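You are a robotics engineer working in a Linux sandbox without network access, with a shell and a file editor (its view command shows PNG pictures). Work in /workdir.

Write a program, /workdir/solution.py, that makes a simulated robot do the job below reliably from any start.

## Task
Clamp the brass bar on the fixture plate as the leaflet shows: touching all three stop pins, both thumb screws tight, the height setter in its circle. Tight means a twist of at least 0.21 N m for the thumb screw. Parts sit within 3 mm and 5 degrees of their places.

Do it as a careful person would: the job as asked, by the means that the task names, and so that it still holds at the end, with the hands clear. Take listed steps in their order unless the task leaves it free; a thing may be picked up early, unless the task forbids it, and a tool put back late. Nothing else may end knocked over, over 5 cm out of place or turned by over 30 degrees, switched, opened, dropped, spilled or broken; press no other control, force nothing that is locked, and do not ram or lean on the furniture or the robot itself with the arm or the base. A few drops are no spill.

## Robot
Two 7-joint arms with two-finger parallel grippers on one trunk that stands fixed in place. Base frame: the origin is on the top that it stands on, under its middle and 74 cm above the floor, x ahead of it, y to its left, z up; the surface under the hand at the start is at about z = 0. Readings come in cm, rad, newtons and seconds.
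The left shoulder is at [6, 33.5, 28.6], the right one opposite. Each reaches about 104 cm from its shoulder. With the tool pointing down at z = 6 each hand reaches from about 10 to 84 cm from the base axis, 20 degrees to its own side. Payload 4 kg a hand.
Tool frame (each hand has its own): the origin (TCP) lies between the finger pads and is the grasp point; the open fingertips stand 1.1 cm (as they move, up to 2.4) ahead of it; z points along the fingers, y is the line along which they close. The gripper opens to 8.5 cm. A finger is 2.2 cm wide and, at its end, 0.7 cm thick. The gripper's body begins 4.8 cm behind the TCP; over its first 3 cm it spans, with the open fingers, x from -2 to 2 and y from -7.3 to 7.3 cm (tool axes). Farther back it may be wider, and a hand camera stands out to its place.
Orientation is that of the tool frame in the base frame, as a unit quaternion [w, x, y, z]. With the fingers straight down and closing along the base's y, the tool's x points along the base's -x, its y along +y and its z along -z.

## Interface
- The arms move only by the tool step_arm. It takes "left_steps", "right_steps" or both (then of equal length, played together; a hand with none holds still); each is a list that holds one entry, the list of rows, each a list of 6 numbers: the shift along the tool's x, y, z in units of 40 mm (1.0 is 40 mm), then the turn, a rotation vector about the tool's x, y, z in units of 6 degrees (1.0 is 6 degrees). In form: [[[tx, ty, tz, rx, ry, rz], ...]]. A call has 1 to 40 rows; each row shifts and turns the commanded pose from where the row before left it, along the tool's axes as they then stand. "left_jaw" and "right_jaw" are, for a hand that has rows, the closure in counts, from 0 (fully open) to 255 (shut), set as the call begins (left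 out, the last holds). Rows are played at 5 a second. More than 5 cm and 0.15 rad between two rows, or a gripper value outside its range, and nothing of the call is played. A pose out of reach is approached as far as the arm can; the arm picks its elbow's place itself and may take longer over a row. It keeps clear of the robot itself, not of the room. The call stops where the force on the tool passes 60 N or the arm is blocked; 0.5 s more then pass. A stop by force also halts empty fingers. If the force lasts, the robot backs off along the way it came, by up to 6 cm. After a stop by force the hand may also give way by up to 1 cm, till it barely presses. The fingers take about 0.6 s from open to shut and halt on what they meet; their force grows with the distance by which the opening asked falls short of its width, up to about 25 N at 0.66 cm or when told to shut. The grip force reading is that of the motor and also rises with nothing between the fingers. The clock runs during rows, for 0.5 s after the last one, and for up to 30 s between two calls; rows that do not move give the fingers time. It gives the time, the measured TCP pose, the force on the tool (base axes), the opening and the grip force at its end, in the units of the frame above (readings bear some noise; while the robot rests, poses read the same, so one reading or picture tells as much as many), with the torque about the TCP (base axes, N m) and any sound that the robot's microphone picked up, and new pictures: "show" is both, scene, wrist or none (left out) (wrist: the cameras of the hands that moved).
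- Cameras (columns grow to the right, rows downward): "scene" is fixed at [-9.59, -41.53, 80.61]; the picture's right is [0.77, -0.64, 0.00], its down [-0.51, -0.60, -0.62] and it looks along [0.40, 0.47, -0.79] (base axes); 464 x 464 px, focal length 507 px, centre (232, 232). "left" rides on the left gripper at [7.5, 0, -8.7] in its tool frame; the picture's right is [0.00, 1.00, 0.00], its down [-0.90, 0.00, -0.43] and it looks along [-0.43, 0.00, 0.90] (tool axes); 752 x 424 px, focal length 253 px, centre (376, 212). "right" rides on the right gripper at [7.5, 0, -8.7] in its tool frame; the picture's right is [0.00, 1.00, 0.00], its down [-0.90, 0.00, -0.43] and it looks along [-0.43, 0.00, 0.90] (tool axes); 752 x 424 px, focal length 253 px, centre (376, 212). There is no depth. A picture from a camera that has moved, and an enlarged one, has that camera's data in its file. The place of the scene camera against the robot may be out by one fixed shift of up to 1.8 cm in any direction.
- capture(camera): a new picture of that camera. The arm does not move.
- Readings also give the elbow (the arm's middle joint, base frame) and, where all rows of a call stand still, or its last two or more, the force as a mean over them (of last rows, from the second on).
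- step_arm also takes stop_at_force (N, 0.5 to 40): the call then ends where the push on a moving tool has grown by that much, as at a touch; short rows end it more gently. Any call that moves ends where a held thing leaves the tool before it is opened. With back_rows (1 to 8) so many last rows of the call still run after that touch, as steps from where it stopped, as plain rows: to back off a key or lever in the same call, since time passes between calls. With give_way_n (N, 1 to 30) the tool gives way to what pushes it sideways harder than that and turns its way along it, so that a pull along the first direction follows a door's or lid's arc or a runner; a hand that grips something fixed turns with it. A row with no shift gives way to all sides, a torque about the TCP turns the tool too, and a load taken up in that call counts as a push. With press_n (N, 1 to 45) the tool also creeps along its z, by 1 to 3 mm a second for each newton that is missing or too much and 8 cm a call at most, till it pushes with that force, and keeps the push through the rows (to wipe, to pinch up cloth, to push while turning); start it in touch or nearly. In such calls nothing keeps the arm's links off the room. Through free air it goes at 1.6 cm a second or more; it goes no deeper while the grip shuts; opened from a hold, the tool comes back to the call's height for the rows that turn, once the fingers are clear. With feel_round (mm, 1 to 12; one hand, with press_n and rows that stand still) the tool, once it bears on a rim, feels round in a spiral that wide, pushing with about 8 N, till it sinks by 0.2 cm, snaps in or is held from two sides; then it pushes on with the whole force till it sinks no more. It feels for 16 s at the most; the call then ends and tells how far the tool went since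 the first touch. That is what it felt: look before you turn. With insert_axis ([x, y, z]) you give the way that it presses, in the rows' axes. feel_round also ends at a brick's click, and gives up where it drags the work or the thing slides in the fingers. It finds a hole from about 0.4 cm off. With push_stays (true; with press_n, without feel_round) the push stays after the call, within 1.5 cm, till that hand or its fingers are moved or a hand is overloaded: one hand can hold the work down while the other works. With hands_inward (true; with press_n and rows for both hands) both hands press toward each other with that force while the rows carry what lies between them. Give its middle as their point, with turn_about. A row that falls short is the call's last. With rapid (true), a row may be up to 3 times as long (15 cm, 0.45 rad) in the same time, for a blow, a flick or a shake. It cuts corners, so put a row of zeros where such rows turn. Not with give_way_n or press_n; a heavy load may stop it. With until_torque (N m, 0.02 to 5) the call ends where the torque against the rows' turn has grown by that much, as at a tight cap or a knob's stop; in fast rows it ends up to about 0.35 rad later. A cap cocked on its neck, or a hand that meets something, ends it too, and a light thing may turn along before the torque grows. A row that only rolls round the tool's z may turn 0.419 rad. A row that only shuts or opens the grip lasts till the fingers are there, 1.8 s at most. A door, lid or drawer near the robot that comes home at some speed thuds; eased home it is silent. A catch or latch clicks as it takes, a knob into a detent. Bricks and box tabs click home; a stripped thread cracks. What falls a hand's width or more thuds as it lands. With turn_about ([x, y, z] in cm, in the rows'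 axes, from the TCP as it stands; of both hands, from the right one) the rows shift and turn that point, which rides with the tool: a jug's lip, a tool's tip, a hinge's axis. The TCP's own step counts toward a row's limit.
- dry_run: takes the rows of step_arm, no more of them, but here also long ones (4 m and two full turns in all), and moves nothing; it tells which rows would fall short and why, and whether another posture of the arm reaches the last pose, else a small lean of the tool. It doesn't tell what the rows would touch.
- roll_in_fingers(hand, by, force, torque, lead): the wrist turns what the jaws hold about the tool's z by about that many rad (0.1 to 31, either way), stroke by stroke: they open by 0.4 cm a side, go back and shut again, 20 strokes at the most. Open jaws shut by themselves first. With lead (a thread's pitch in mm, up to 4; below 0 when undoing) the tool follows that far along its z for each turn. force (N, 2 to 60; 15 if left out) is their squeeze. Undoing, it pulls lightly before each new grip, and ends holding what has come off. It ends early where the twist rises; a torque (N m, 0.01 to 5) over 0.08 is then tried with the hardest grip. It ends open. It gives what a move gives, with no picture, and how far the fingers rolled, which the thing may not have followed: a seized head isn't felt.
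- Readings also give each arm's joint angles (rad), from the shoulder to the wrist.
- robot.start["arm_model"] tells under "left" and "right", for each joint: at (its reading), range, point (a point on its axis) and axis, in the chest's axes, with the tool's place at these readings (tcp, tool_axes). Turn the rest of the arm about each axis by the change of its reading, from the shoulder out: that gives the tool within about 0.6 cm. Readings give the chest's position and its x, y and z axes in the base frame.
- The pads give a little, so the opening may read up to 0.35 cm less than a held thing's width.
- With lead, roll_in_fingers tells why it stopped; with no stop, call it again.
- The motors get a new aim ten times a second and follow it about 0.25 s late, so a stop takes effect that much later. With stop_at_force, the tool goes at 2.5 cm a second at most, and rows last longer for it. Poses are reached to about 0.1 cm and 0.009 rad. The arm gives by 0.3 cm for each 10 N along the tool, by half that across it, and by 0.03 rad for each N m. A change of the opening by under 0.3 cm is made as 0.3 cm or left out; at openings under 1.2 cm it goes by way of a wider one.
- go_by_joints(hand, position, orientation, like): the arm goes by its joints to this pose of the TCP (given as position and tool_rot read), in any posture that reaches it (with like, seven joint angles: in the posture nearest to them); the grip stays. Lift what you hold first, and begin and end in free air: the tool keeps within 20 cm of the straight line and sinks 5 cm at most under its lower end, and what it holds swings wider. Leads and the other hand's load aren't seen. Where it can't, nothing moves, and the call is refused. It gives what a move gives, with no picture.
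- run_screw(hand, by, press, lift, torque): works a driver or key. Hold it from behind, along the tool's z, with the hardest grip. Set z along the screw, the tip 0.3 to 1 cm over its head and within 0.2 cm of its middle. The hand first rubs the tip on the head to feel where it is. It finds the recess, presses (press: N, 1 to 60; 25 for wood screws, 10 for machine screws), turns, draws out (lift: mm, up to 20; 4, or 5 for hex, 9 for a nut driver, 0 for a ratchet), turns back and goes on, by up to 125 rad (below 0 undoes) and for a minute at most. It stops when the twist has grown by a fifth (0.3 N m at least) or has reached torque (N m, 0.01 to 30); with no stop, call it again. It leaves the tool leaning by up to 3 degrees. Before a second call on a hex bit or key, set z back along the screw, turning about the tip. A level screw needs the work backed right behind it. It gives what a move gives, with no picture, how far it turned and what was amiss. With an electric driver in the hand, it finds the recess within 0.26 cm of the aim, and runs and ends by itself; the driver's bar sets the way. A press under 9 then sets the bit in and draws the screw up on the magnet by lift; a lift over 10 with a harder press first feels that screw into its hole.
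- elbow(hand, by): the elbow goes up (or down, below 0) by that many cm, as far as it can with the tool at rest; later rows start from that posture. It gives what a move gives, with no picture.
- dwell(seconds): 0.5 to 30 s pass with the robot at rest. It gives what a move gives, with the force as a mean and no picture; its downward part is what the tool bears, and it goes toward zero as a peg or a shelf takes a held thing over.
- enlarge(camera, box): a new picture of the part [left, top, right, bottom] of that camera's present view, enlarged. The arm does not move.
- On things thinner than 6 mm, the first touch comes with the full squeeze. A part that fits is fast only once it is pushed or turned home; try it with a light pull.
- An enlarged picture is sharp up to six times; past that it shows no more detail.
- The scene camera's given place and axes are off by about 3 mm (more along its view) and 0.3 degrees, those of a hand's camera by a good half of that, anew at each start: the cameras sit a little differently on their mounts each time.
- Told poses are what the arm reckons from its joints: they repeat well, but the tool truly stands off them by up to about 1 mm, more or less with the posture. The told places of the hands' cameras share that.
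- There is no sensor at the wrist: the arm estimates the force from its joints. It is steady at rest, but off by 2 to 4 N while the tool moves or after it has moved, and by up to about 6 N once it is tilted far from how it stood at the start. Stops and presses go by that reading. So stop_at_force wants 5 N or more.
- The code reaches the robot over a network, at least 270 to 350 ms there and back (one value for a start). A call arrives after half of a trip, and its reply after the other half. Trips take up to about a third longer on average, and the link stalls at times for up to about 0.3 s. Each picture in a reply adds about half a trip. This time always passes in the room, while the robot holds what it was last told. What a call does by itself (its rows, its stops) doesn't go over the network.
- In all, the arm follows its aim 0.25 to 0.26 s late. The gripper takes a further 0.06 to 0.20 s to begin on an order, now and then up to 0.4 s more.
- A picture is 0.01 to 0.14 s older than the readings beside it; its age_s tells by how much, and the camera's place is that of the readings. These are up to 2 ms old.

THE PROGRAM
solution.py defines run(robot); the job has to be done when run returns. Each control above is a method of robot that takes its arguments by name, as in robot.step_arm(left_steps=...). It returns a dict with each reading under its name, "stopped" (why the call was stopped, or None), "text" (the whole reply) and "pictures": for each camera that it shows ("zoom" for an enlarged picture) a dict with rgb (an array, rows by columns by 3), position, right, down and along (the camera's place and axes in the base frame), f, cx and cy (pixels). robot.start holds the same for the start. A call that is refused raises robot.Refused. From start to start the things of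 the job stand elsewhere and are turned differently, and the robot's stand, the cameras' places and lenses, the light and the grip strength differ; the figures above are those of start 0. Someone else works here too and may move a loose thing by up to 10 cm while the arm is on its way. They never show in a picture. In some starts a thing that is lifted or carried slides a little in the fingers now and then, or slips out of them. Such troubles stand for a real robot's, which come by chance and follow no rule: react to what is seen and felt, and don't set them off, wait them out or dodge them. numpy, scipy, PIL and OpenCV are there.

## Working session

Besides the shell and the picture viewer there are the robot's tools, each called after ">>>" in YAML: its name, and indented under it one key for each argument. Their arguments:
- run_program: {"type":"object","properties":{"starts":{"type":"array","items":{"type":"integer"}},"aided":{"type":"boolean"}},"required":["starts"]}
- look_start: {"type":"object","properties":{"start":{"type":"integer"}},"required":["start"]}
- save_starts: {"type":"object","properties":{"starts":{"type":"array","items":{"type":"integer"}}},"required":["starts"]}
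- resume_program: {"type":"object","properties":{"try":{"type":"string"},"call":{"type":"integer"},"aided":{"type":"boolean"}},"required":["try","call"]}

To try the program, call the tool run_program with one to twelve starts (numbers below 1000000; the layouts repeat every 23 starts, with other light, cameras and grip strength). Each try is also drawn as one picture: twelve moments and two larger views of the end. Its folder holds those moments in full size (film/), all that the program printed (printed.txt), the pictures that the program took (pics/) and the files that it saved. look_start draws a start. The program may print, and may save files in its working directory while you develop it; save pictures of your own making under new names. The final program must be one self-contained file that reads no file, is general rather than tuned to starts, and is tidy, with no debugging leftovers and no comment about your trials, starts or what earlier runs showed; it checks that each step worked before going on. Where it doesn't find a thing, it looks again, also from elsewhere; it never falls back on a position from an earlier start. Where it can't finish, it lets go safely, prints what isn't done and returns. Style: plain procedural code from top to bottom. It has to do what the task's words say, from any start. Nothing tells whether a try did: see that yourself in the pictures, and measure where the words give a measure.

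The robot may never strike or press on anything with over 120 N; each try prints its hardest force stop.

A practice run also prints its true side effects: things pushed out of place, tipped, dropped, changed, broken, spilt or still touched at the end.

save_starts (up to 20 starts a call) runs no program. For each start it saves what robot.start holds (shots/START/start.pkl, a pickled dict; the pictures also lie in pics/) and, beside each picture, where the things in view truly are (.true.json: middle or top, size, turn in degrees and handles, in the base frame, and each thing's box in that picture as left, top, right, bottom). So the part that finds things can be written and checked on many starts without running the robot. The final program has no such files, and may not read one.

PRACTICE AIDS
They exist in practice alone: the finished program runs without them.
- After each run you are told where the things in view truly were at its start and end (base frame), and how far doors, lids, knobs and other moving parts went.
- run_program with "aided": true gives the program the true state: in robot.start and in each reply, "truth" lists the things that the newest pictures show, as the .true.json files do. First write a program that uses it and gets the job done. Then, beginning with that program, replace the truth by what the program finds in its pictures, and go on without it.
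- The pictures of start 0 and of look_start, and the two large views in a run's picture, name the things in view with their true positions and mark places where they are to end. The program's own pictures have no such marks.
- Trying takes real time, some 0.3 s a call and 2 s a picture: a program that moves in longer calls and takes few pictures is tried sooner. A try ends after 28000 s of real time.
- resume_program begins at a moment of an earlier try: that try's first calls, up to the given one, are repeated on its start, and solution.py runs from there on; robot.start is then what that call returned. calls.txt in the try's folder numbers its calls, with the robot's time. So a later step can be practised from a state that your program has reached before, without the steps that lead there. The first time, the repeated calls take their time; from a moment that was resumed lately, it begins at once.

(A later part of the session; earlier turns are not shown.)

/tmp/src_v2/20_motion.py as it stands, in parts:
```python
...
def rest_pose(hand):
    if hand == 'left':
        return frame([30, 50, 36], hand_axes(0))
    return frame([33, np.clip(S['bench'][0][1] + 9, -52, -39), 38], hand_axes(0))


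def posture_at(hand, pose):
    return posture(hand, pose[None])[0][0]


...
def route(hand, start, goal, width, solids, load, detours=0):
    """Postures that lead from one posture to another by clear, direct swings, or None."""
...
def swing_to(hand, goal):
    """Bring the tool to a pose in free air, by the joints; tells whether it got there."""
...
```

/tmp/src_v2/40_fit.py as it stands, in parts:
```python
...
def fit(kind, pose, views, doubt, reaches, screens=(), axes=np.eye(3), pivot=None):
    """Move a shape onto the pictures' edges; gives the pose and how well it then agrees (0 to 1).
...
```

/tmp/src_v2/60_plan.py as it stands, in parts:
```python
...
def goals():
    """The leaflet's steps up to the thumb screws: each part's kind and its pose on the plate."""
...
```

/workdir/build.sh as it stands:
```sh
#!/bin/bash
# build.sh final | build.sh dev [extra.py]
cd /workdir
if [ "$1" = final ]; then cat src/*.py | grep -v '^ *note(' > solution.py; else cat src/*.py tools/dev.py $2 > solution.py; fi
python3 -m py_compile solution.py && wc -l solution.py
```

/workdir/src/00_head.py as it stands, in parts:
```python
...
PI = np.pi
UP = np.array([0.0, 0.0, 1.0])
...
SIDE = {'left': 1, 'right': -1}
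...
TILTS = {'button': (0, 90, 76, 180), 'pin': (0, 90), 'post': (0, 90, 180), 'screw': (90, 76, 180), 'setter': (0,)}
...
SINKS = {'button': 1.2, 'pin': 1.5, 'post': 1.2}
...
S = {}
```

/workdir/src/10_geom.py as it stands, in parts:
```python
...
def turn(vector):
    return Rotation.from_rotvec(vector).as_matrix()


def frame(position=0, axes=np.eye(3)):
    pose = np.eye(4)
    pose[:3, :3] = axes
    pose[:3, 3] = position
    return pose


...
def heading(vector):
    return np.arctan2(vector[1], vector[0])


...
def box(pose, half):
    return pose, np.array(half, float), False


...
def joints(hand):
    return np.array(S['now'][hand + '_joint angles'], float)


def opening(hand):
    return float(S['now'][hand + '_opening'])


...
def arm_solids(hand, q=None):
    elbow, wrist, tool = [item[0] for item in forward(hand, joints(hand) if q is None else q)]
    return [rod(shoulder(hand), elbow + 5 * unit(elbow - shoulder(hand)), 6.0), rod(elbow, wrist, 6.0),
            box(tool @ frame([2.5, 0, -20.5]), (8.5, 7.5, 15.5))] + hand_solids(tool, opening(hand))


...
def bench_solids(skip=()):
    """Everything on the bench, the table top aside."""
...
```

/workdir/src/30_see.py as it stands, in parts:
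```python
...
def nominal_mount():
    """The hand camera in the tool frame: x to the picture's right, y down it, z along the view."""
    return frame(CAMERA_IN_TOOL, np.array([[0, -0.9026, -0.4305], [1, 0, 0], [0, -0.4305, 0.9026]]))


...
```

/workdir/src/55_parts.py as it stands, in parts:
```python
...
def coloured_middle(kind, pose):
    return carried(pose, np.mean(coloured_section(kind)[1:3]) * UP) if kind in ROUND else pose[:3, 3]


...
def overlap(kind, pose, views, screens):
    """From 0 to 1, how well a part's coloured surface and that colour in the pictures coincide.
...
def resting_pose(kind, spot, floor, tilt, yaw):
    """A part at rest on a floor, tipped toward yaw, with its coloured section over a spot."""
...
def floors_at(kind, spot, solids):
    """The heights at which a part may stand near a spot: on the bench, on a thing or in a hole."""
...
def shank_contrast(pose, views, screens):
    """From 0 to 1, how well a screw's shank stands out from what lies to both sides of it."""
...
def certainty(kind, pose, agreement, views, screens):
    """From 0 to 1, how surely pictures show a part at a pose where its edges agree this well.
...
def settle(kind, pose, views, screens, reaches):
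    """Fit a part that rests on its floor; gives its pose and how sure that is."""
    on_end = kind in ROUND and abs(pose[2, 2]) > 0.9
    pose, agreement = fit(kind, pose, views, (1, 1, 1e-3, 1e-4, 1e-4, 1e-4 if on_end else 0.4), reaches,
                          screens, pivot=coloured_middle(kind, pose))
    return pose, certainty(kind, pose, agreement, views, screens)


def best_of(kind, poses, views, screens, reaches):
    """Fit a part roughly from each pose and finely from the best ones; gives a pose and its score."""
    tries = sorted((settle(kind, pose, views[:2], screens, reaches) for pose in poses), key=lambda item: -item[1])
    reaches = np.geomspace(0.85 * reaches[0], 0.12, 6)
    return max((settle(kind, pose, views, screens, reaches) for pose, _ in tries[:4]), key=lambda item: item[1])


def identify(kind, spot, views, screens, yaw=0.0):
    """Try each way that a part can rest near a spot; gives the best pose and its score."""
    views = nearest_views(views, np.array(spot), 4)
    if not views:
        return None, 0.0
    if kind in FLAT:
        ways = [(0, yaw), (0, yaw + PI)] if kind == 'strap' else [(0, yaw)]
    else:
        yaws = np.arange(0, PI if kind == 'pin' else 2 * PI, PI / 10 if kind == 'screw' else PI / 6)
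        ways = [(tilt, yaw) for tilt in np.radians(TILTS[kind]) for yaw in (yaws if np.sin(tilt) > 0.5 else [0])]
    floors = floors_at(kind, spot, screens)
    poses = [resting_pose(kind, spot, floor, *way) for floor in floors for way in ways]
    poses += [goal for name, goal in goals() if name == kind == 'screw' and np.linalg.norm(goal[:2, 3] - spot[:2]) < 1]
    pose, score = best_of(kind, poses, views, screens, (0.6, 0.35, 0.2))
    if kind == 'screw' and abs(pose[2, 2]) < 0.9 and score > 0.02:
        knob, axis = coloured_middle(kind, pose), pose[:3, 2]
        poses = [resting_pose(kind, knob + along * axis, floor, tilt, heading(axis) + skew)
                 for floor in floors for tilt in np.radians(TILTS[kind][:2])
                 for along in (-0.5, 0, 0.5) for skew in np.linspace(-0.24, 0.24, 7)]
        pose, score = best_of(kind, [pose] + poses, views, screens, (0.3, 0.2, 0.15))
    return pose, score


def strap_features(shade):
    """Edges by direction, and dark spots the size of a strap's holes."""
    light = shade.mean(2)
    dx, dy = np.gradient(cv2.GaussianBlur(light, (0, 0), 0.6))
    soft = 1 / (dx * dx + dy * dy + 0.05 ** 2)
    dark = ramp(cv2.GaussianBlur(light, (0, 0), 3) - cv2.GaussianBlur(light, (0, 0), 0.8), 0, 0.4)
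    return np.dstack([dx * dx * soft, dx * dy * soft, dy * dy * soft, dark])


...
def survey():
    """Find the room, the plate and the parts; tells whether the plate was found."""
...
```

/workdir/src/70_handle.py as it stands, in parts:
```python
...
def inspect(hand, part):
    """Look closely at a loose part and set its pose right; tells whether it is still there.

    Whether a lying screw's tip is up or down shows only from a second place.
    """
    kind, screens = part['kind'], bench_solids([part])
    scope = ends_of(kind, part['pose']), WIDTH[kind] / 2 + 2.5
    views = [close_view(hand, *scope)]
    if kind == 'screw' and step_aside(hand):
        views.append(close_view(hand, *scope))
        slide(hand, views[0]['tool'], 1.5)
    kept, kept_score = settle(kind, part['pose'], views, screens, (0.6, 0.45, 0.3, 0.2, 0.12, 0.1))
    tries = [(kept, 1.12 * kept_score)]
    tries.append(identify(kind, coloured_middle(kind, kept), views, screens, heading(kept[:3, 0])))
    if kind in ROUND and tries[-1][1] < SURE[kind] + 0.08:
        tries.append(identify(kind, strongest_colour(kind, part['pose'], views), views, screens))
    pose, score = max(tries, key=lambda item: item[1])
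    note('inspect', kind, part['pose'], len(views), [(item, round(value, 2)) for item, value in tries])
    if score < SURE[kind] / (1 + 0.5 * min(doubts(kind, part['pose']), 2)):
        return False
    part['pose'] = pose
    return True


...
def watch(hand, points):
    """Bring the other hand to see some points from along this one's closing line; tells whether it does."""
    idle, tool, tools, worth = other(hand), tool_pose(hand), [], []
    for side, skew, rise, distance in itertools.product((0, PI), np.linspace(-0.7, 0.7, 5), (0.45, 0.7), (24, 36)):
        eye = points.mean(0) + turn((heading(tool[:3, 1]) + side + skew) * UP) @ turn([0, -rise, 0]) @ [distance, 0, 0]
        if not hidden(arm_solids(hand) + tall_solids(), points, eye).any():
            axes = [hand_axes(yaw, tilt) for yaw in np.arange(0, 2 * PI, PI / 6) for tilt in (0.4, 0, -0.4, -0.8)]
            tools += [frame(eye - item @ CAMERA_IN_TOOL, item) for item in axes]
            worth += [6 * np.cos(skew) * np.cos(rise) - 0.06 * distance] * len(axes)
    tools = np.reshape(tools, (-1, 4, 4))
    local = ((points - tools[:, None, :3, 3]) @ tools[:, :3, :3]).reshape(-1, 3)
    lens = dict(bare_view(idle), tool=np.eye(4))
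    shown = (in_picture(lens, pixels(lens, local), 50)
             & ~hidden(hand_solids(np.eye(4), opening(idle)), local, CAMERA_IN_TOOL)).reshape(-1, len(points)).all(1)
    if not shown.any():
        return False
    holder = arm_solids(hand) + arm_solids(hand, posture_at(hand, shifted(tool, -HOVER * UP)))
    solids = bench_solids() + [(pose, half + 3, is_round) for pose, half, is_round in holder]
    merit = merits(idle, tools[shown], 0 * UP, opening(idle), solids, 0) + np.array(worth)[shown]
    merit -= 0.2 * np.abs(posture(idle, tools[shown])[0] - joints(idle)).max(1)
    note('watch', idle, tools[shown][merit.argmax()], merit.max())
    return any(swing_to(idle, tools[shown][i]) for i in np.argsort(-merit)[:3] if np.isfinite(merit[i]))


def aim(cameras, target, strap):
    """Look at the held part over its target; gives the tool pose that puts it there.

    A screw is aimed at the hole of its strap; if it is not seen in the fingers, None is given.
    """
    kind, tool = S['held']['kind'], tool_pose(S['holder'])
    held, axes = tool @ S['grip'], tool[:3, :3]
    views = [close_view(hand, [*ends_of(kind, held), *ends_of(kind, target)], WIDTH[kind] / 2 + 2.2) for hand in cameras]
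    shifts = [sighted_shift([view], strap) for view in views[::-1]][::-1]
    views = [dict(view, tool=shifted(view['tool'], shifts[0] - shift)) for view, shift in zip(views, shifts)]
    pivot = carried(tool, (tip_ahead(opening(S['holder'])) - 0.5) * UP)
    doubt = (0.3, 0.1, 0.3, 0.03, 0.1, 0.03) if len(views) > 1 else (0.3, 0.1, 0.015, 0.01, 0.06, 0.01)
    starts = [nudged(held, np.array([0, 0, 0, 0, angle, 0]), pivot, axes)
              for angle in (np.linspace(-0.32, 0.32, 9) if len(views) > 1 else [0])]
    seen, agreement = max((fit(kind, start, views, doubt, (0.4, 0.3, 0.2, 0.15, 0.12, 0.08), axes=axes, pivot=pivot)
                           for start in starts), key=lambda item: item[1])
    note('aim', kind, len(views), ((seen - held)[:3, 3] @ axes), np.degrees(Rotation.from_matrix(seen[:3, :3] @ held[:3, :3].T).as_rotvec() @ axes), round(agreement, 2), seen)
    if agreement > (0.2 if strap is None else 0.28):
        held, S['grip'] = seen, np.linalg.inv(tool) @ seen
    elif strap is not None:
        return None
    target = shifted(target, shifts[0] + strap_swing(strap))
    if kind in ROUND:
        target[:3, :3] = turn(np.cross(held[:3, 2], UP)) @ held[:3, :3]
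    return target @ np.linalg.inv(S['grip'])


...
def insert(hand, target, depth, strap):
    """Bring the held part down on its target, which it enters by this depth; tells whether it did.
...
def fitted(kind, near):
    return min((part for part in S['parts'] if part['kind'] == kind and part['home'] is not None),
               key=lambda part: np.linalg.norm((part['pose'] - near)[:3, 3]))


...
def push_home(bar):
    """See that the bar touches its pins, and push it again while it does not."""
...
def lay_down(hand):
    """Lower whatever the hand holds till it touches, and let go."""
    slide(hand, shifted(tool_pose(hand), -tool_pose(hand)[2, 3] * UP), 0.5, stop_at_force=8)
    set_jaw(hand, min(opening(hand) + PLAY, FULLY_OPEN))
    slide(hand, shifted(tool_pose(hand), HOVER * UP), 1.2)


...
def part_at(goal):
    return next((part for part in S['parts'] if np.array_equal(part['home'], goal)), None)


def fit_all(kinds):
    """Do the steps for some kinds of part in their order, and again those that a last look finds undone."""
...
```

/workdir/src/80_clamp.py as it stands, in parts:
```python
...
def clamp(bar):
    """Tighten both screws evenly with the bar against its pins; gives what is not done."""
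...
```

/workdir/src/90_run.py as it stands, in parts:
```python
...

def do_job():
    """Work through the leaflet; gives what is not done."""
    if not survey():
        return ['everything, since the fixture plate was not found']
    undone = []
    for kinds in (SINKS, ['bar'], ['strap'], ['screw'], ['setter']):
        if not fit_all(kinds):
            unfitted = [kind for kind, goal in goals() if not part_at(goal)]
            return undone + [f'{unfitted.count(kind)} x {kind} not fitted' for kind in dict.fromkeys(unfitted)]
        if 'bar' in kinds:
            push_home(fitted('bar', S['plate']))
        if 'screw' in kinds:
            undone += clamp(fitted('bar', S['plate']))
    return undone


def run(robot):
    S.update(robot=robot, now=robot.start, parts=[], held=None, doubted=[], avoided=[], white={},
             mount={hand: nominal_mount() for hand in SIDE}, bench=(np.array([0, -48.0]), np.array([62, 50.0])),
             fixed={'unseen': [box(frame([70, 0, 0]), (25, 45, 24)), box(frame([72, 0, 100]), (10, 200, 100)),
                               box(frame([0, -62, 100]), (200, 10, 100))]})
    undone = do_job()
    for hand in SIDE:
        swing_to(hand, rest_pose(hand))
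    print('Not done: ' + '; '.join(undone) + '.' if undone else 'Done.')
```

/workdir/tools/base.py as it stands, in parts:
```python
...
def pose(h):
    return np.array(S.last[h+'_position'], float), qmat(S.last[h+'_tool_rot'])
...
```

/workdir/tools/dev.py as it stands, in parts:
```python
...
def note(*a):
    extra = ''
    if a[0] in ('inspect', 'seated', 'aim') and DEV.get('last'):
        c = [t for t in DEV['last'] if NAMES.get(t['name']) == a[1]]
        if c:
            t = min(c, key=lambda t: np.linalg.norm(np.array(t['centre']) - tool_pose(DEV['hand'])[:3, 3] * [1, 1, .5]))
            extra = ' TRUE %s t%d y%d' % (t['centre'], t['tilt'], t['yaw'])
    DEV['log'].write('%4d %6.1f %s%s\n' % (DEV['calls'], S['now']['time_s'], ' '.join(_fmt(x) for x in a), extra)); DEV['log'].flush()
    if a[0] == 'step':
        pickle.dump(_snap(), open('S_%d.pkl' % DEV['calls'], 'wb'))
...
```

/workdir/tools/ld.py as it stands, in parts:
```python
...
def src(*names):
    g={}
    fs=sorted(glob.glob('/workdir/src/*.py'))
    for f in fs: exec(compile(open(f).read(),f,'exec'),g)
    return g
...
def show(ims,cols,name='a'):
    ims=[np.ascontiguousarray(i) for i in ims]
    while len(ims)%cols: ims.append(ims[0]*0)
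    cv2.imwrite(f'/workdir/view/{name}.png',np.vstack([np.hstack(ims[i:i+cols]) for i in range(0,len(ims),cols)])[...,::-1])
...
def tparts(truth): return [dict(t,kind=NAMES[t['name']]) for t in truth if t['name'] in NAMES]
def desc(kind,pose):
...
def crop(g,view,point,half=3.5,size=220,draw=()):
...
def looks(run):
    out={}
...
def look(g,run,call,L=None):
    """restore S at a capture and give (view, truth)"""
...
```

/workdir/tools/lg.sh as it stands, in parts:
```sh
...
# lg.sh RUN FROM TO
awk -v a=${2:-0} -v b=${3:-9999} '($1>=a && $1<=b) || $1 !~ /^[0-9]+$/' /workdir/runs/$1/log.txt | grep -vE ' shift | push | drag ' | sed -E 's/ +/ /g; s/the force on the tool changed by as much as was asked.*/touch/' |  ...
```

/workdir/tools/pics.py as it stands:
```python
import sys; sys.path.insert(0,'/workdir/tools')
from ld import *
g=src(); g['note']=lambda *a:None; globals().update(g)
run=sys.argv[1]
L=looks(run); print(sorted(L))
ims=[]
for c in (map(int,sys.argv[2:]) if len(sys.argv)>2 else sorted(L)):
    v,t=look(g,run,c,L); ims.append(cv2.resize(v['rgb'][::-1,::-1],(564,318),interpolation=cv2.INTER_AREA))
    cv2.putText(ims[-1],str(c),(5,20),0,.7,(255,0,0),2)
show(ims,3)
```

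```bash
cd /workdir; sed -E 's/ +/ /g; s/the force on the tool changed by as much as was asked.*/touch/' runs/026_start43/log.txt | cut -c1-210; python3 tools/pics.py 026_start43 $(grep -E "aim screw" runs/026_start43/log.txt | awk '{print $1-1, $1}' | head -3)
```

```text
 415 971.1 step screw
 423 998.1 inspect screw (50.06,-29.17,1.13 t76 y110) 2 [[(49.98,-29.16,1.13 t76 y114) 0.16] [(49.73,-28.90,1.55 t90 y116) 0.17]] TRUE [49.8, -29.0, 1.6] t90 y115
 429 1010.9 inspect screw (49.73,-28.90,1.55 t90 y116) 2 [[(49.75,-28.92,1.55 t90 y115) 0.23] [(49.75,-28.91,1.55 t90 y115) 0.21]] TRUE [49.8, -29.0, 1.6] t90 y115
 429 1010.9 move screw right (50.78,-31.09,2.72 t180 y115) (43.00,-12.00,2.72 t180 y135) False False
 432 1018.7 grip True 3.08 [-0.12 -0.06 0.02]
 436 1028.5 lower 0.01 [-0.20 -0.90 4.90] 3.08
 445 1046.6 inspect screw (41.30,-10.30,1.55 t90 y135) 2 [[(41.43,-10.22,1.55 t90 y135) 0.11] [(41.70,-10.50,1.13 t76 y135) 0.19]] TRUE [41.5, -10.2, 1.6] t90 y45
 450 1056.3 inspect screw (41.70,-10.50,1.13 t76 y135) 2 [[(41.71,-10.50,1.13 t76 y134) 0.13] [(41.70,-10.50,1.13 t76 y135) 0.18]] TRUE [41.5, -10.2, 1.6] t90 y45
 450 1056.3 move screw right (44.25,-13.05,2.87 t130 y135) (30.99,2.23,8.92 t154 y90) True False
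 453 1063.5 grip True 3.08 [-0.04 0.01 -0.02]
 456 1074.2 watch left (9.39,17.48,18.70 t157 y-150) 7.49
 456 1074.2 no route left [-0.59 -0.04 0.04 1.73 -0.00 1.46 0.62] [1.89 0.04 0.00 2.37 0.30 1.05 0.54]
 456 1074.2 back off left [3.00 3.00 3.00 3.00]
 457 1077.8 no route left [-0.58 -0.05 0.04 1.54 -0.00 1.65 0.62] [1.89 0.04 0.00 2.37 0.30 1.05 0.54]
 457 1077.8 back off left [3.00 3.00 3.00 3.00]
 458 1081.3 no route left [-0.57 -0.02 0.05 1.33 -0.00 1.84 0.62] [1.89 0.04 0.00 2.37 0.30 1.05 0.54]
 458 1081.3 back off left [-inf -inf 3.00 -inf]
 459 1084.8 no route left [-0.49 -0.08 -0.04 1.44 -0.01 1.78 0.44] [2.24 0.18 0.00 2.32 0.63 1.27 0.51]
 459 1084.8 back off left [-inf -inf 3.00 3.00]
 460 1088.2 no route left [-0.41 -0.12 -0.15 1.53 -0.02 1.73 0.26] [2.24 0.18 0.00 2.32 0.63 1.27 0.51]
 460 1088.2 back off left [3.00 3.00 0.65 3.00]
 461 1091.5 no route left [-0.40 -0.08 -0.15 1.30 -0.02 1.92 0.25] [2.24 0.18 0.00 2.32 0.63 1.27 0.51]
 461 1091.5 back off left [-inf -inf 3.00 -inf]
 462 1094.9 no route left [-0.33 -0.10 -0.26 1.41 -0.03 1.83 0.07] [2.09 0.25 0.00 2.22 0.38 1.41 0.32]
 462 1094.9 back off left [-inf -inf -1.79 0.56]
 463 1098.1 no route left [-0.24 -0.05 -0.37 1.27 -0.02 1.92 -0.14] [2.09 0.25 0.00 2.22 0.38 1.41 0.32]
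 463 1098.1 back off left [-inf -inf -2.82 -inf]
 463 1098.1 no route left [-0.24 -0.05 -0.37 1.27 -0.02 1.92 -0.14] [2.09 0.25 0.00 2.22 0.38 1.41 0.32]
 463 1098.1 back off left [-inf -inf -2.82 -inf]
 464 1098.1 shift strap [-0.04 -0.06 0.00] 0.30 0.44
 464 1098.1 aim screw 1 [-0.05 0.01 0.01] [0.22 -0.38 -0.11] 0.29 (31.05,1.39,11.56 t1 y-90) TRUE [31.0, 1.9, 11.3] t14 y82
 466 1100.7 shift strap [-0.04 -0.02 0.00] 0.00 0.36
 466 1100.7 aim screw 1 [-0.01 0.00 0.00] [0.33 -0.11 -0.16] 0.27 (30.96,1.28,9.16 t0 y-90) TRUE [30.9, 1.8, 8.9] t14 y82
 466 1100.7 avoided right (30.99,2.23,8.92 t154 y90)
 471 1121.8 lower -0.02 [0.00 -2.00 2.40] 3.08
 479 1135.9 inspect screw (43.00,-14.33,1.13 t76 y-90) 2 [[(42.83,-14.25,1.13 t76 y-87) 0.06] [(42.69,-14.66,1.55 t90 y-88) 0.10] [(42.68,-14.66,1.55 t90 y-88) 0.09]] TRUE [42.5, -14.6, 1.6] t90 y179
 485 1147.5 inspect screw (42.69,-14.66,1.55 t90 y-88) 2 [[(42.56,-14.66,1.55 t90 y-90) 0.07] [(42.57,-14.68,1.55 t90 y-91) 0.08] [(42.49,-14.67,1.55 t90 y-93) 0.07]] TRUE [42.5, -14.6, 1.6] t90 y179
 485 1147.5 move screw right (42.64,-10.70,2.49 t120 y-91) (30.99,0.47,8.98 t150 y-90) True False
 488 1155.8 grip True 3.12 [-0.00 -0.11 -0.10]
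 491 1165.1 watch left (50.38,14.54,22.62 t180 y-30) 7.51
 494 1168.9 shift strap [0.04 0.02 -0.00] 0.00 0.45
 494 1168.9 shift strap [0.04 -0.09 0.00] 0.50 0.51
 494 1168.9 aim screw 2 [-0.01 -0.03 -0.03] [-0.20 0.62 0.12] 0.38 (31.00,1.28,11.63 t1 y90) TRUE [31.0, 1.3, 11.7] t0 y-116
 497 1171.7 shift strap [0.06 0.03 -0.00] 0.40 0.44
 497 1171.7 shift strap [0.06 -0.05 0.00] 0.40 0.51
 497 1171.7 aim screw 2 [0.02 -0.01 0.00] [-0.11 -0.38 0.05] 0.37 (31.14,1.35,9.18 t1 y90) TRUE [31.1, 1.4, 9.3] t1 y-116
 500 1177.3 lower -0.06 [0.00 -1.00 2.00] 3.12
 503 1182.2 lower -0.04 [0.60 -1.00 3.90] 3.12
 506 1185.4 shift plate [0.08 -0.06 -0.00] 0.00 0.62
 506 1185.4 seated screw [0.03 -0.07 -0.00] 0.00 0.18 TRUE [31.0, 1.4, 5.0] t0 y-115
 506 1185.4 step screw
 513 1202.1 inspect screw (14.11,6.85,1.55 t90 y43) 2 [[(14.08,6.87,1.55 t90 y41) 0.09] [(14.11,6.62,1.13 t76 y32) 0.11] [(14.15,6.60,1.13 t76 y31) 0.11]] TRUE [14.1, 6.7, 1.6] t90 y36
 519 1224.1 inspect screw (14.15,6.60,1.13 t76 y31) 2 [[(14.22,6.58,1.13 t76 y33) 0.09] [(14.14,6.68,1.55 t90 y37) 0.15]] TRUE [14.1, 6.7, 1.6] t90 y36
 525 1244.8 inspect screw (14.14,6.68,1.55 t90 y37) 2 [[(14.15,6.76,1.55 t90 y37) 0.11] [(14.18,6.59,1.13 t76 y31) 0.11] [(14.28,6.59,1.55 t90 y30) 0.11]] TRUE [14.1, 6.7, 1.6] t90 y36
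 525 1244.8 move screw right (12.49,5.53,2.92 t165 y37) (43.24,-11.76,2.92 t165 y45) False False
 528 1254.8 grip True 3.08 [-0.01 -0.05 0.00]
 533 1266.9 lower 0.01 [1.70 -1.30 3.90] 3.08
 543 1293.0 inspect screw (44.70,-10.30,1.55 t90 y45) 2 [[(44.65,-10.14,1.55 t90 y45) 0.15] [(44.63,-10.11,1.55 t90 y46) 0.13] [(44.66,-10.12,1.55 t90 y45) 0.15]] TRUE [44.6, -10.2, 1.6] t90 y135
 543 1293.0 move screw left (42.26,-12.53,2.87 t140 y45) (31.32,17.88,8.39 t130 y75) True False
 546 1302.5 grip True 3.08 [0.02 -0.05 0.07]
 549 1312.5 watch right (39.55,2.37,14.89 t180 y30) 8.20
 552 1316.6 shift strap [0.08 0.01 -0.00] 0.10 0.48
 552 1316.6 shift strap [0.01 -0.08 0.00] 0.00 0.51
 552 1316.6 aim screw 2 [-0.05 0.02 0.06] [0.32 -0.42 -0.34] 0.39 (30.95,16.44,11.50 t1 y-105) TRUE [31.0, 1.4, 5.0] t0 y-115
 555 1319.5 shift strap [0.09 0.05 0.00] 0.10 0.46
 555 1319.5 shift strap [0.03 -0.05 0.00] 0.10 0.47
 555 1319.5 aim screw 2 [0.02 0.00 -0.00] [0.12 -0.04 -0.14] 0.41 (30.99,16.58,9.13 t0 y-105) TRUE [31.0, 1.4, 5.0] t0 y-115
 558 1325.2 lower -0.12 [0.00 0.70 -0.10] 3.08
 561 1330.0 lower -0.01 [-0.30 0.50 2.80] 3.08
 564 1333.2 shift plate [-0.07 -0.10 -0.00] 0.10 0.67
 564 1333.2 seated screw [-0.00 0.07 -0.00] 0.00 0.14 TRUE [31.0, 16.6, 5.0] t0 y83
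 568 1340.6 shift plate [0.00 0.00 0.00] 0.00 0.00
 568 1340.6 seated screw [-0.03 0.07 0.00] 0.00 0.12 TRUE [31.0, 1.4, 5.0] t0 y-115
 569 1340.6 shift plate [-0.02 0.05 0.00] 0.00 0.47
 569 1340.6 seated screw [0.04 0.05 -0.00] 0.00 0.19 TRUE [31.0, 1.4, 5.0] t0 y-115
cpu 27
[420, 422, 426, 428, 442, 444, 447, 449, 464, 466, 476, 478, 482, 484, 493, 494, 496, 497, 506, 510, 512, 516, 518, 522, 524, 540, 542, 551, 552, 554, 555, 564, 568, 569]Traceback (most recent call last):
  File "/workdir/tools/pics.py", line 8, in <module>
    v,t=look(g,run,c,L); ims.append(cv2.resize(v['rgb'][::-1,::-1],(564,318),interpolation=cv2.INTER_AREA))
        ~~~~^^^^^^^^^^^
  File "/workdir/tools/ld.py", line 74, in look
    L=L or looks(run); c,hand,meta,snap,truth=L[call]
                                              ~^^^^^^
KeyError: 463
```

View /workdir/view/a.png

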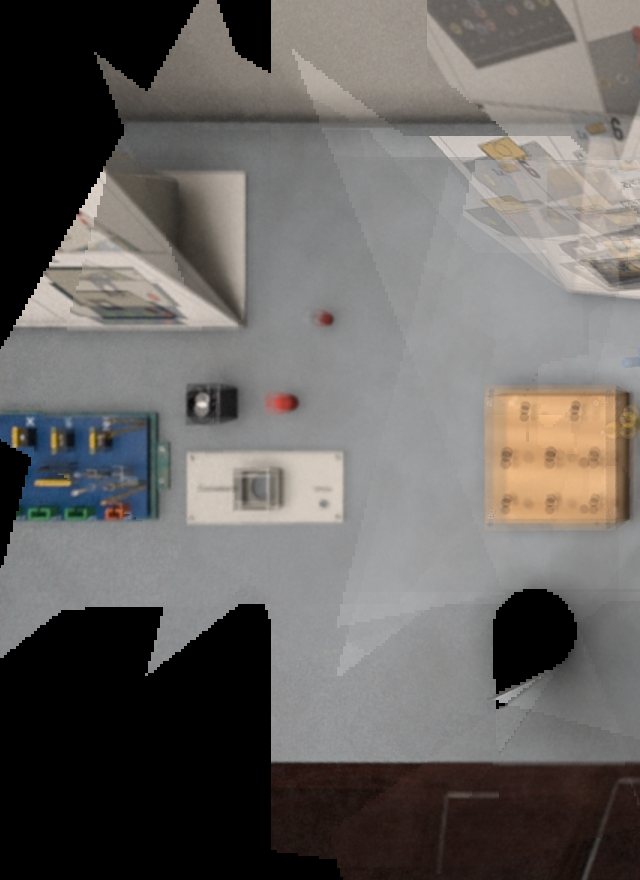

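```bash
cd /workdir; cat > /tmp/c1.py <<'E'
import sys; sys.path.insert(0,'/workdir/tools')
from ld import *
g=src(); g['note']=lambda *a:None; globals().update(g)
run='026_start43'; L=looks(run); ims=[]
for cs,yaw in (((447,449),135),((516,518),37)):
    V=[look(g,run,c,L) for c in cs]; T=[t for t in tparts(V[0][1]) if t['kind']=='screw']; V=[v for v,_ in V]
    p=min([p for p in S['parts'] if p['kind']=='screw'],key=lambda p:np.linalg.norm(p['pose'][:3,3]-V[0]['tool'][:3,3])); sc=bench_solids([p])
    t=min(T,key=lambda t:np.linalg.norm(p['pose'][:3,3]-t['centre']))
    true=frame(t['centre'],turn(np.radians(yaw+180)*UP)@turn([0,PI/2,0])); true[2,3]=1.55
    for q in (true,p['pose']):
        q,a=fit('screw',q,V,(1,1,1e-3,1e-4,1e-4,.4),(.2,.15,.12),sc)
        print(desc('screw',q),'ag %.2f ov %.2f ridge %.2f'%(a,overlap('screw',q,V,sc),shank_contrast(q,V,sc)))
        ims+=[crop(g,v,true[:3,3],4.2,380,[('screw',q)]) for v in V]
show(ims,4)
E
python3 /tmp/c1.py
```

```text
screw(41.5,-10.2,1.6) t90 y135 ag 0.32 ov 0.51 ridge 0.47
screw(41.7,-10.5,1.1) t76 y135 ag 0.26 ov 0.63 ridge 0.75
screw(14.1,6.7,1.5) t90 y36 ag 0.33 ov 0.53 ridge 0.89
screw(14.2,6.6,1.1) t76 y32 ag 0.17 ov 0.45 ridge 0.91
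```

View /workdir/view/a.png

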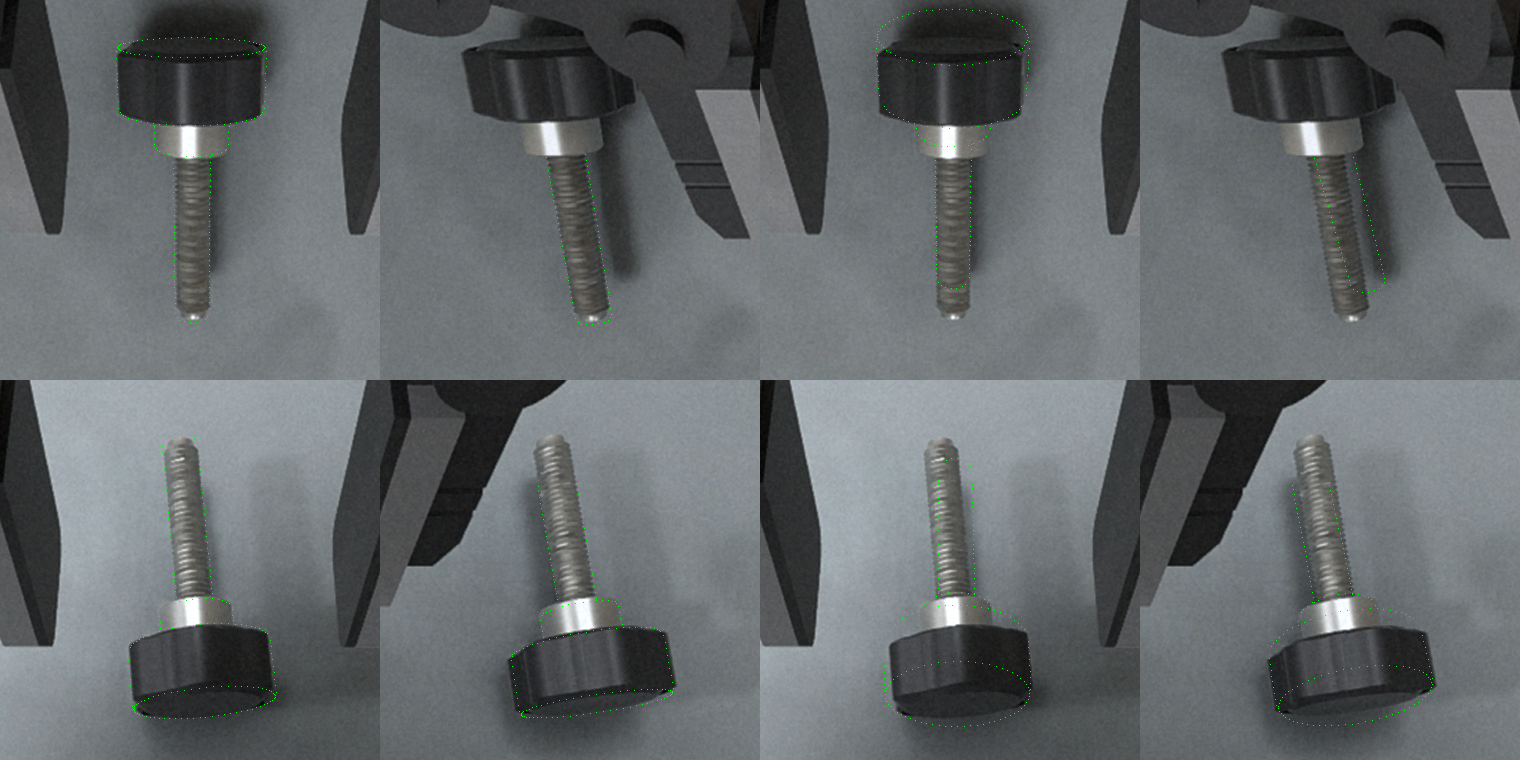

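```bash
cd /workdir; cat > /tmp/ed.py <<'E'
def sub(p,a,b,n=1):
    s=open(p).read(); assert a in s,(p,a); open(p,'w').write(s.replace(a,b) if n==0 else s.replace(a,b,n))
def between(p,a,b,new):
    s=open(p).read(); i=s.index(a); j=s.index(b,i) if b else len(s); open(p,'w').write(s[:i]+new+s[j:])
G='src/10_geom.py'; M='src/20_motion.py'; F='src/40_fit.py'; V='src/50_survey.py'; P='src/55_parts.py'; PL='src/60_plan.py'; H='src/70_handle.py'; C='src/80_clamp.py'; R='src/90_run.py'; HD='src/00_head.py'
E
python3 - <<'E'
exec(open('/tmp/ed.py').read())
between(P,"def best_of(","def identify(",'''def polished(pose, score, views, screens):
    """A lying screw's pose set right by its sharp edges alone, since shadows beside it pass for its colour."""
    if abs(pose[2, 2]) > 0.9 or score < 0.015:
        return pose, score
    knob, axis = coloured_middle('screw', pose), pose[:3, 2]
    floor = pose[2, 3] - resting_pose('screw', knob, 0, np.arccos(axis[2]), 0)[2, 3]
    starts = [resting_pose('screw', knob + along * axis, floor, tilt, heading(axis) + skew)
              for tilt in np.radians(TILTS['screw'][:2]) for along in np.linspace(-0.7, 0.7, 5)
              for skew in np.linspace(-0.24, 0.24, 7)]
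    for reaches in (0.25, 0.2, 0.15), (0.2, 0.15, 0.12, 0.1, 0.1):
        tries = [fit('screw', start, views, (1, 1, 1e-3, 1e-4, 1e-4, 0.4), reaches, screens) for start in starts]
        tries.sort(key=lambda item: -item[1])
        starts = [item for item, _ in tries[:8]]
    return tries[0][0], max(score, certainty('screw', *tries[0], views, screens))


''')
between(P,"    floors = floors_at(kind, spot, screens)","def strap_features",'''    poses = [resting_pose(kind, spot, floor, *way) for floor in floors_at(kind, spot, screens) for way in ways]
    poses += [goal for name, goal in goals() if name == kind == 'screw' and np.linalg.norm(goal[:2, 3] - spot[:2]) < 1]
    tries = [settle(kind, pose, views[:2], screens, (0.6, 0.35, 0.2)) for pose in poses]
    tries.sort(key=lambda item: -item[1])
    tries = [settle(kind, pose, views, screens, (0.5, 0.4, 0.3, 0.2, 0.15, 0.12)) for pose, _ in tries[:4]] + tries[:1]
    best = max(tries[:-1], key=lambda item: item[1])
    return polished(*best, views, screens) if kind == 'screw' else best


''')
sub(P,""" for pose, _ in tries[:4]] + tries[:1]
    best = max(tries[:-1], key""",""" for pose, _ in tries[:4]]
    best = max(tries, key""")
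sub(H,"""    tries = [(kept, 1.12 * kept_score)]
""","""    tries = [polished(kept, kept_score, views, screens) if kind == 'screw' else (kept, 1.12 * kept_score)]
""")
sub(H,"""    return any(swing_to(idle, tools[shown][i]) for i in np.argsort(-merit)[:3] if np.isfinite(merit[i]))
""","""    for pose in tools[shown][np.argsort(-merit)[:min(np.isfinite(merit).sum(), 12)]]:
        if route(idle, joints(idle), posture_at(idle, pose), opening(idle), bench_solids() + arm_solids(hand), None):
            return swing_to(idle, pose)
    return False
""")
E
cat > /tmp/c2.py <<'E'
import sys,glob; sys.path.insert(0,'/workdir/tools')
from ld import *
g=src(); globals().update(g)
for run in sys.argv[1:]:
  L=looks(run)
  for line in open(f'runs/{run}/log.txt'):
    w=line.split()
    if w[2:4]!=['inspect','screw']: continue
    c=max(k for k in L if k<=int(w[0])); cs=[k for k in (c-2,c) if k in L]
    V=[look(g,run,k,L) for k in cs]; T=[t for t in tparts(V[0][1]) if t['kind']=='screw']; V=[v for v,_ in V]
    p=min([p for p in S['parts'] if p['kind']=='screw'],key=lambda p:np.linalg.norm(p['pose'][:3,3]-V[0]['tool'][:3,3]))
    t=min(T,key=lambda t:np.linalg.norm(p['pose'][:3,3]-t['centre']))
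    it=iter(V); g['close_view']=lambda *a:next(it); g['step_aside']=lambda h:len(V)>1; g['slide']=lambda *a:None
    g['note']=lambda *a:print(c,[desc('',q)+' %.2f'%s for q,s in a[4]],t['centre'],t['tilt'])
    g['inspect'](V[0]['hand'],p)
E
export OMP_NUM_THREADS=1; python3 /tmp/b8.py & python3 /tmp/c2.py 026_start43; wait
```

```text
422 ['(49.7,-28.9,1.6) t90 y117 0.16', '(49.7,-28.9,1.5) t90 y115 0.17'] [49.8, -29.0, 1.6] 90
428 ['(49.8,-28.9,1.5) t90 y116 0.21', '(49.7,-28.9,1.5) t90 y115 0.21'] [49.8, -29.0, 1.6] 90
444 ['(41.4,-10.2,1.6) t90 y135 0.10', '(41.4,-10.2,1.5) t90 y135 0.18'] [41.5, -10.2, 1.6] 90
449 ['(41.5,-10.2,1.6) t90 y135 0.12', '(41.4,-10.2,1.5) t90 y135 0.18'] [41.5, -10.2, 1.6] 90
478 ['(42.6,-14.7,1.5) t90 y-92 0.08', '(42.7,-14.7,1.5) t90 y-88 0.09', '(42.7,-14.7,1.5) t90 y-88 0.10'] [42.5, -14.6, 1.6] 90
484 ['(42.6,-14.7,1.5) t90 y-91 0.06', '(42.6,-14.7,1.5) t90 y-91 0.08', '(42.6,-14.7,1.5) t90 y-91 0.07'] [42.5, -14.6, 1.6] 90
512 ['(14.2,6.8,1.5) t90 y37 0.10', '(14.2,6.8,1.5) t90 y36 0.11', '(14.2,6.8,1.5) t90 y36 0.11'] [14.1, 6.7, 1.6] 90
518 ['(14.1,6.7,1.5) t90 y36 0.15', '(14.1,6.7,1.5) t90 y36 0.15'] [14.1, 6.7, 1.6] 90
524 ['(14.2,6.8,1.5) t90 y37 0.10', '(14.2,6.8,1.5) t90 y37 0.10', '(14.2,6.8,1.5) t90 y37 0.11'] [14.1, 6.7, 1.6] 90
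542 ['(44.6,-10.1,1.5) t90 y46 0.13', '(44.6,-10.1,1.5) t90 y46 0.13', '(44.7,-10.1,1.5) t90 y45 0.15'] [44.6, -10.2, 1.6] 90
ok 51 [0.03 0.06 0.11 0.12 0.15] err [0.61 0.07 1.54 0.16] centring [0.32 0.61 0.72]
bad []
absent [0.07 0.   0.   0.17 0.26]
```

```bash
cd /workdir; python3 - <<'E'
exec(open('/tmp/ed.py').read())
sub(H,"(0.2 if strap is None else 0.28)","(0.2 if strap is None else 0.3)")
between(R,"def do_job",None,'''def do_job():
    """Work through the leaflet; gives what is amiss with the clamping."""
    if not survey():
        return ['the fixture plate was not found']
    faults = ['the thumb screws are not tightened']
    for kinds in (SINKS, ['bar'], ['strap'], ['screw'], ['setter']):
        if not fit_all(kinds):
            break
        if 'bar' in kinds:
            push_home(fitted('bar', S['plate']))
        if 'screw' in kinds:
            faults = clamp(fitted('bar', S['plate']))
    unfitted = [kind for kind, goal in goals() if not part_at(goal)]
    return [f'{unfitted.count(kind)} x {kind} not fitted' for kind in dict.fromkeys(unfitted)] + faults


def run(robot):
    unseen = [box(frame([70, 0, 0]), (25, 45, 24)), box(frame([72, 0, 100]), (10, 200, 100)),
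              box(frame([0, -62, 100]), (200, 10, 100))]
    S.update(robot=robot, now=robot.start, parts=[], held=None, doubted=[], avoided=[], white={},
             mount={hand: nominal_mount() for hand in SIDE}, fixed={'unseen': unseen},
             bench=(np.array([0, -48.0]), np.array([62, 50.0])))
    try:
        undone = do_job()
    except (robot.Refused, ArithmeticError, LookupError, ValueError) as error:
        note('CRASH', traceback.format_exc())
        undone = [f'the job was broken off ({error})']
        if S['held'] is not None:
            lay_down(S['holder'])
            S['held'] = None
    for hand in SIDE:
        swing_to(hand, rest_pose(hand))
    print('Not done: ' + '; '.join(undone) + '.' if undone else 'Done.')
''')
sub(R,"gives what is amiss with the clamping","gives what is not done")
E
sed -i "s/        c = \[t for t in DEV\['last'\] if NAMES.get(t\['name'\]) == a\[1\]\]/&/; s/np.array(t\['centre'\]) - tool_pose(DEV\['hand'\])\[:3, 3\] \* \[1, 1, .5\]/np.array(t['centre']) - (a[-1][:3, 3] if a[0] == 'aim' else tool_pose(DEV['hand'])[:3, 3] * [1, 1, .5])/" tools/dev.py; ./build.sh dev
```

```text
2031 solution.py
```

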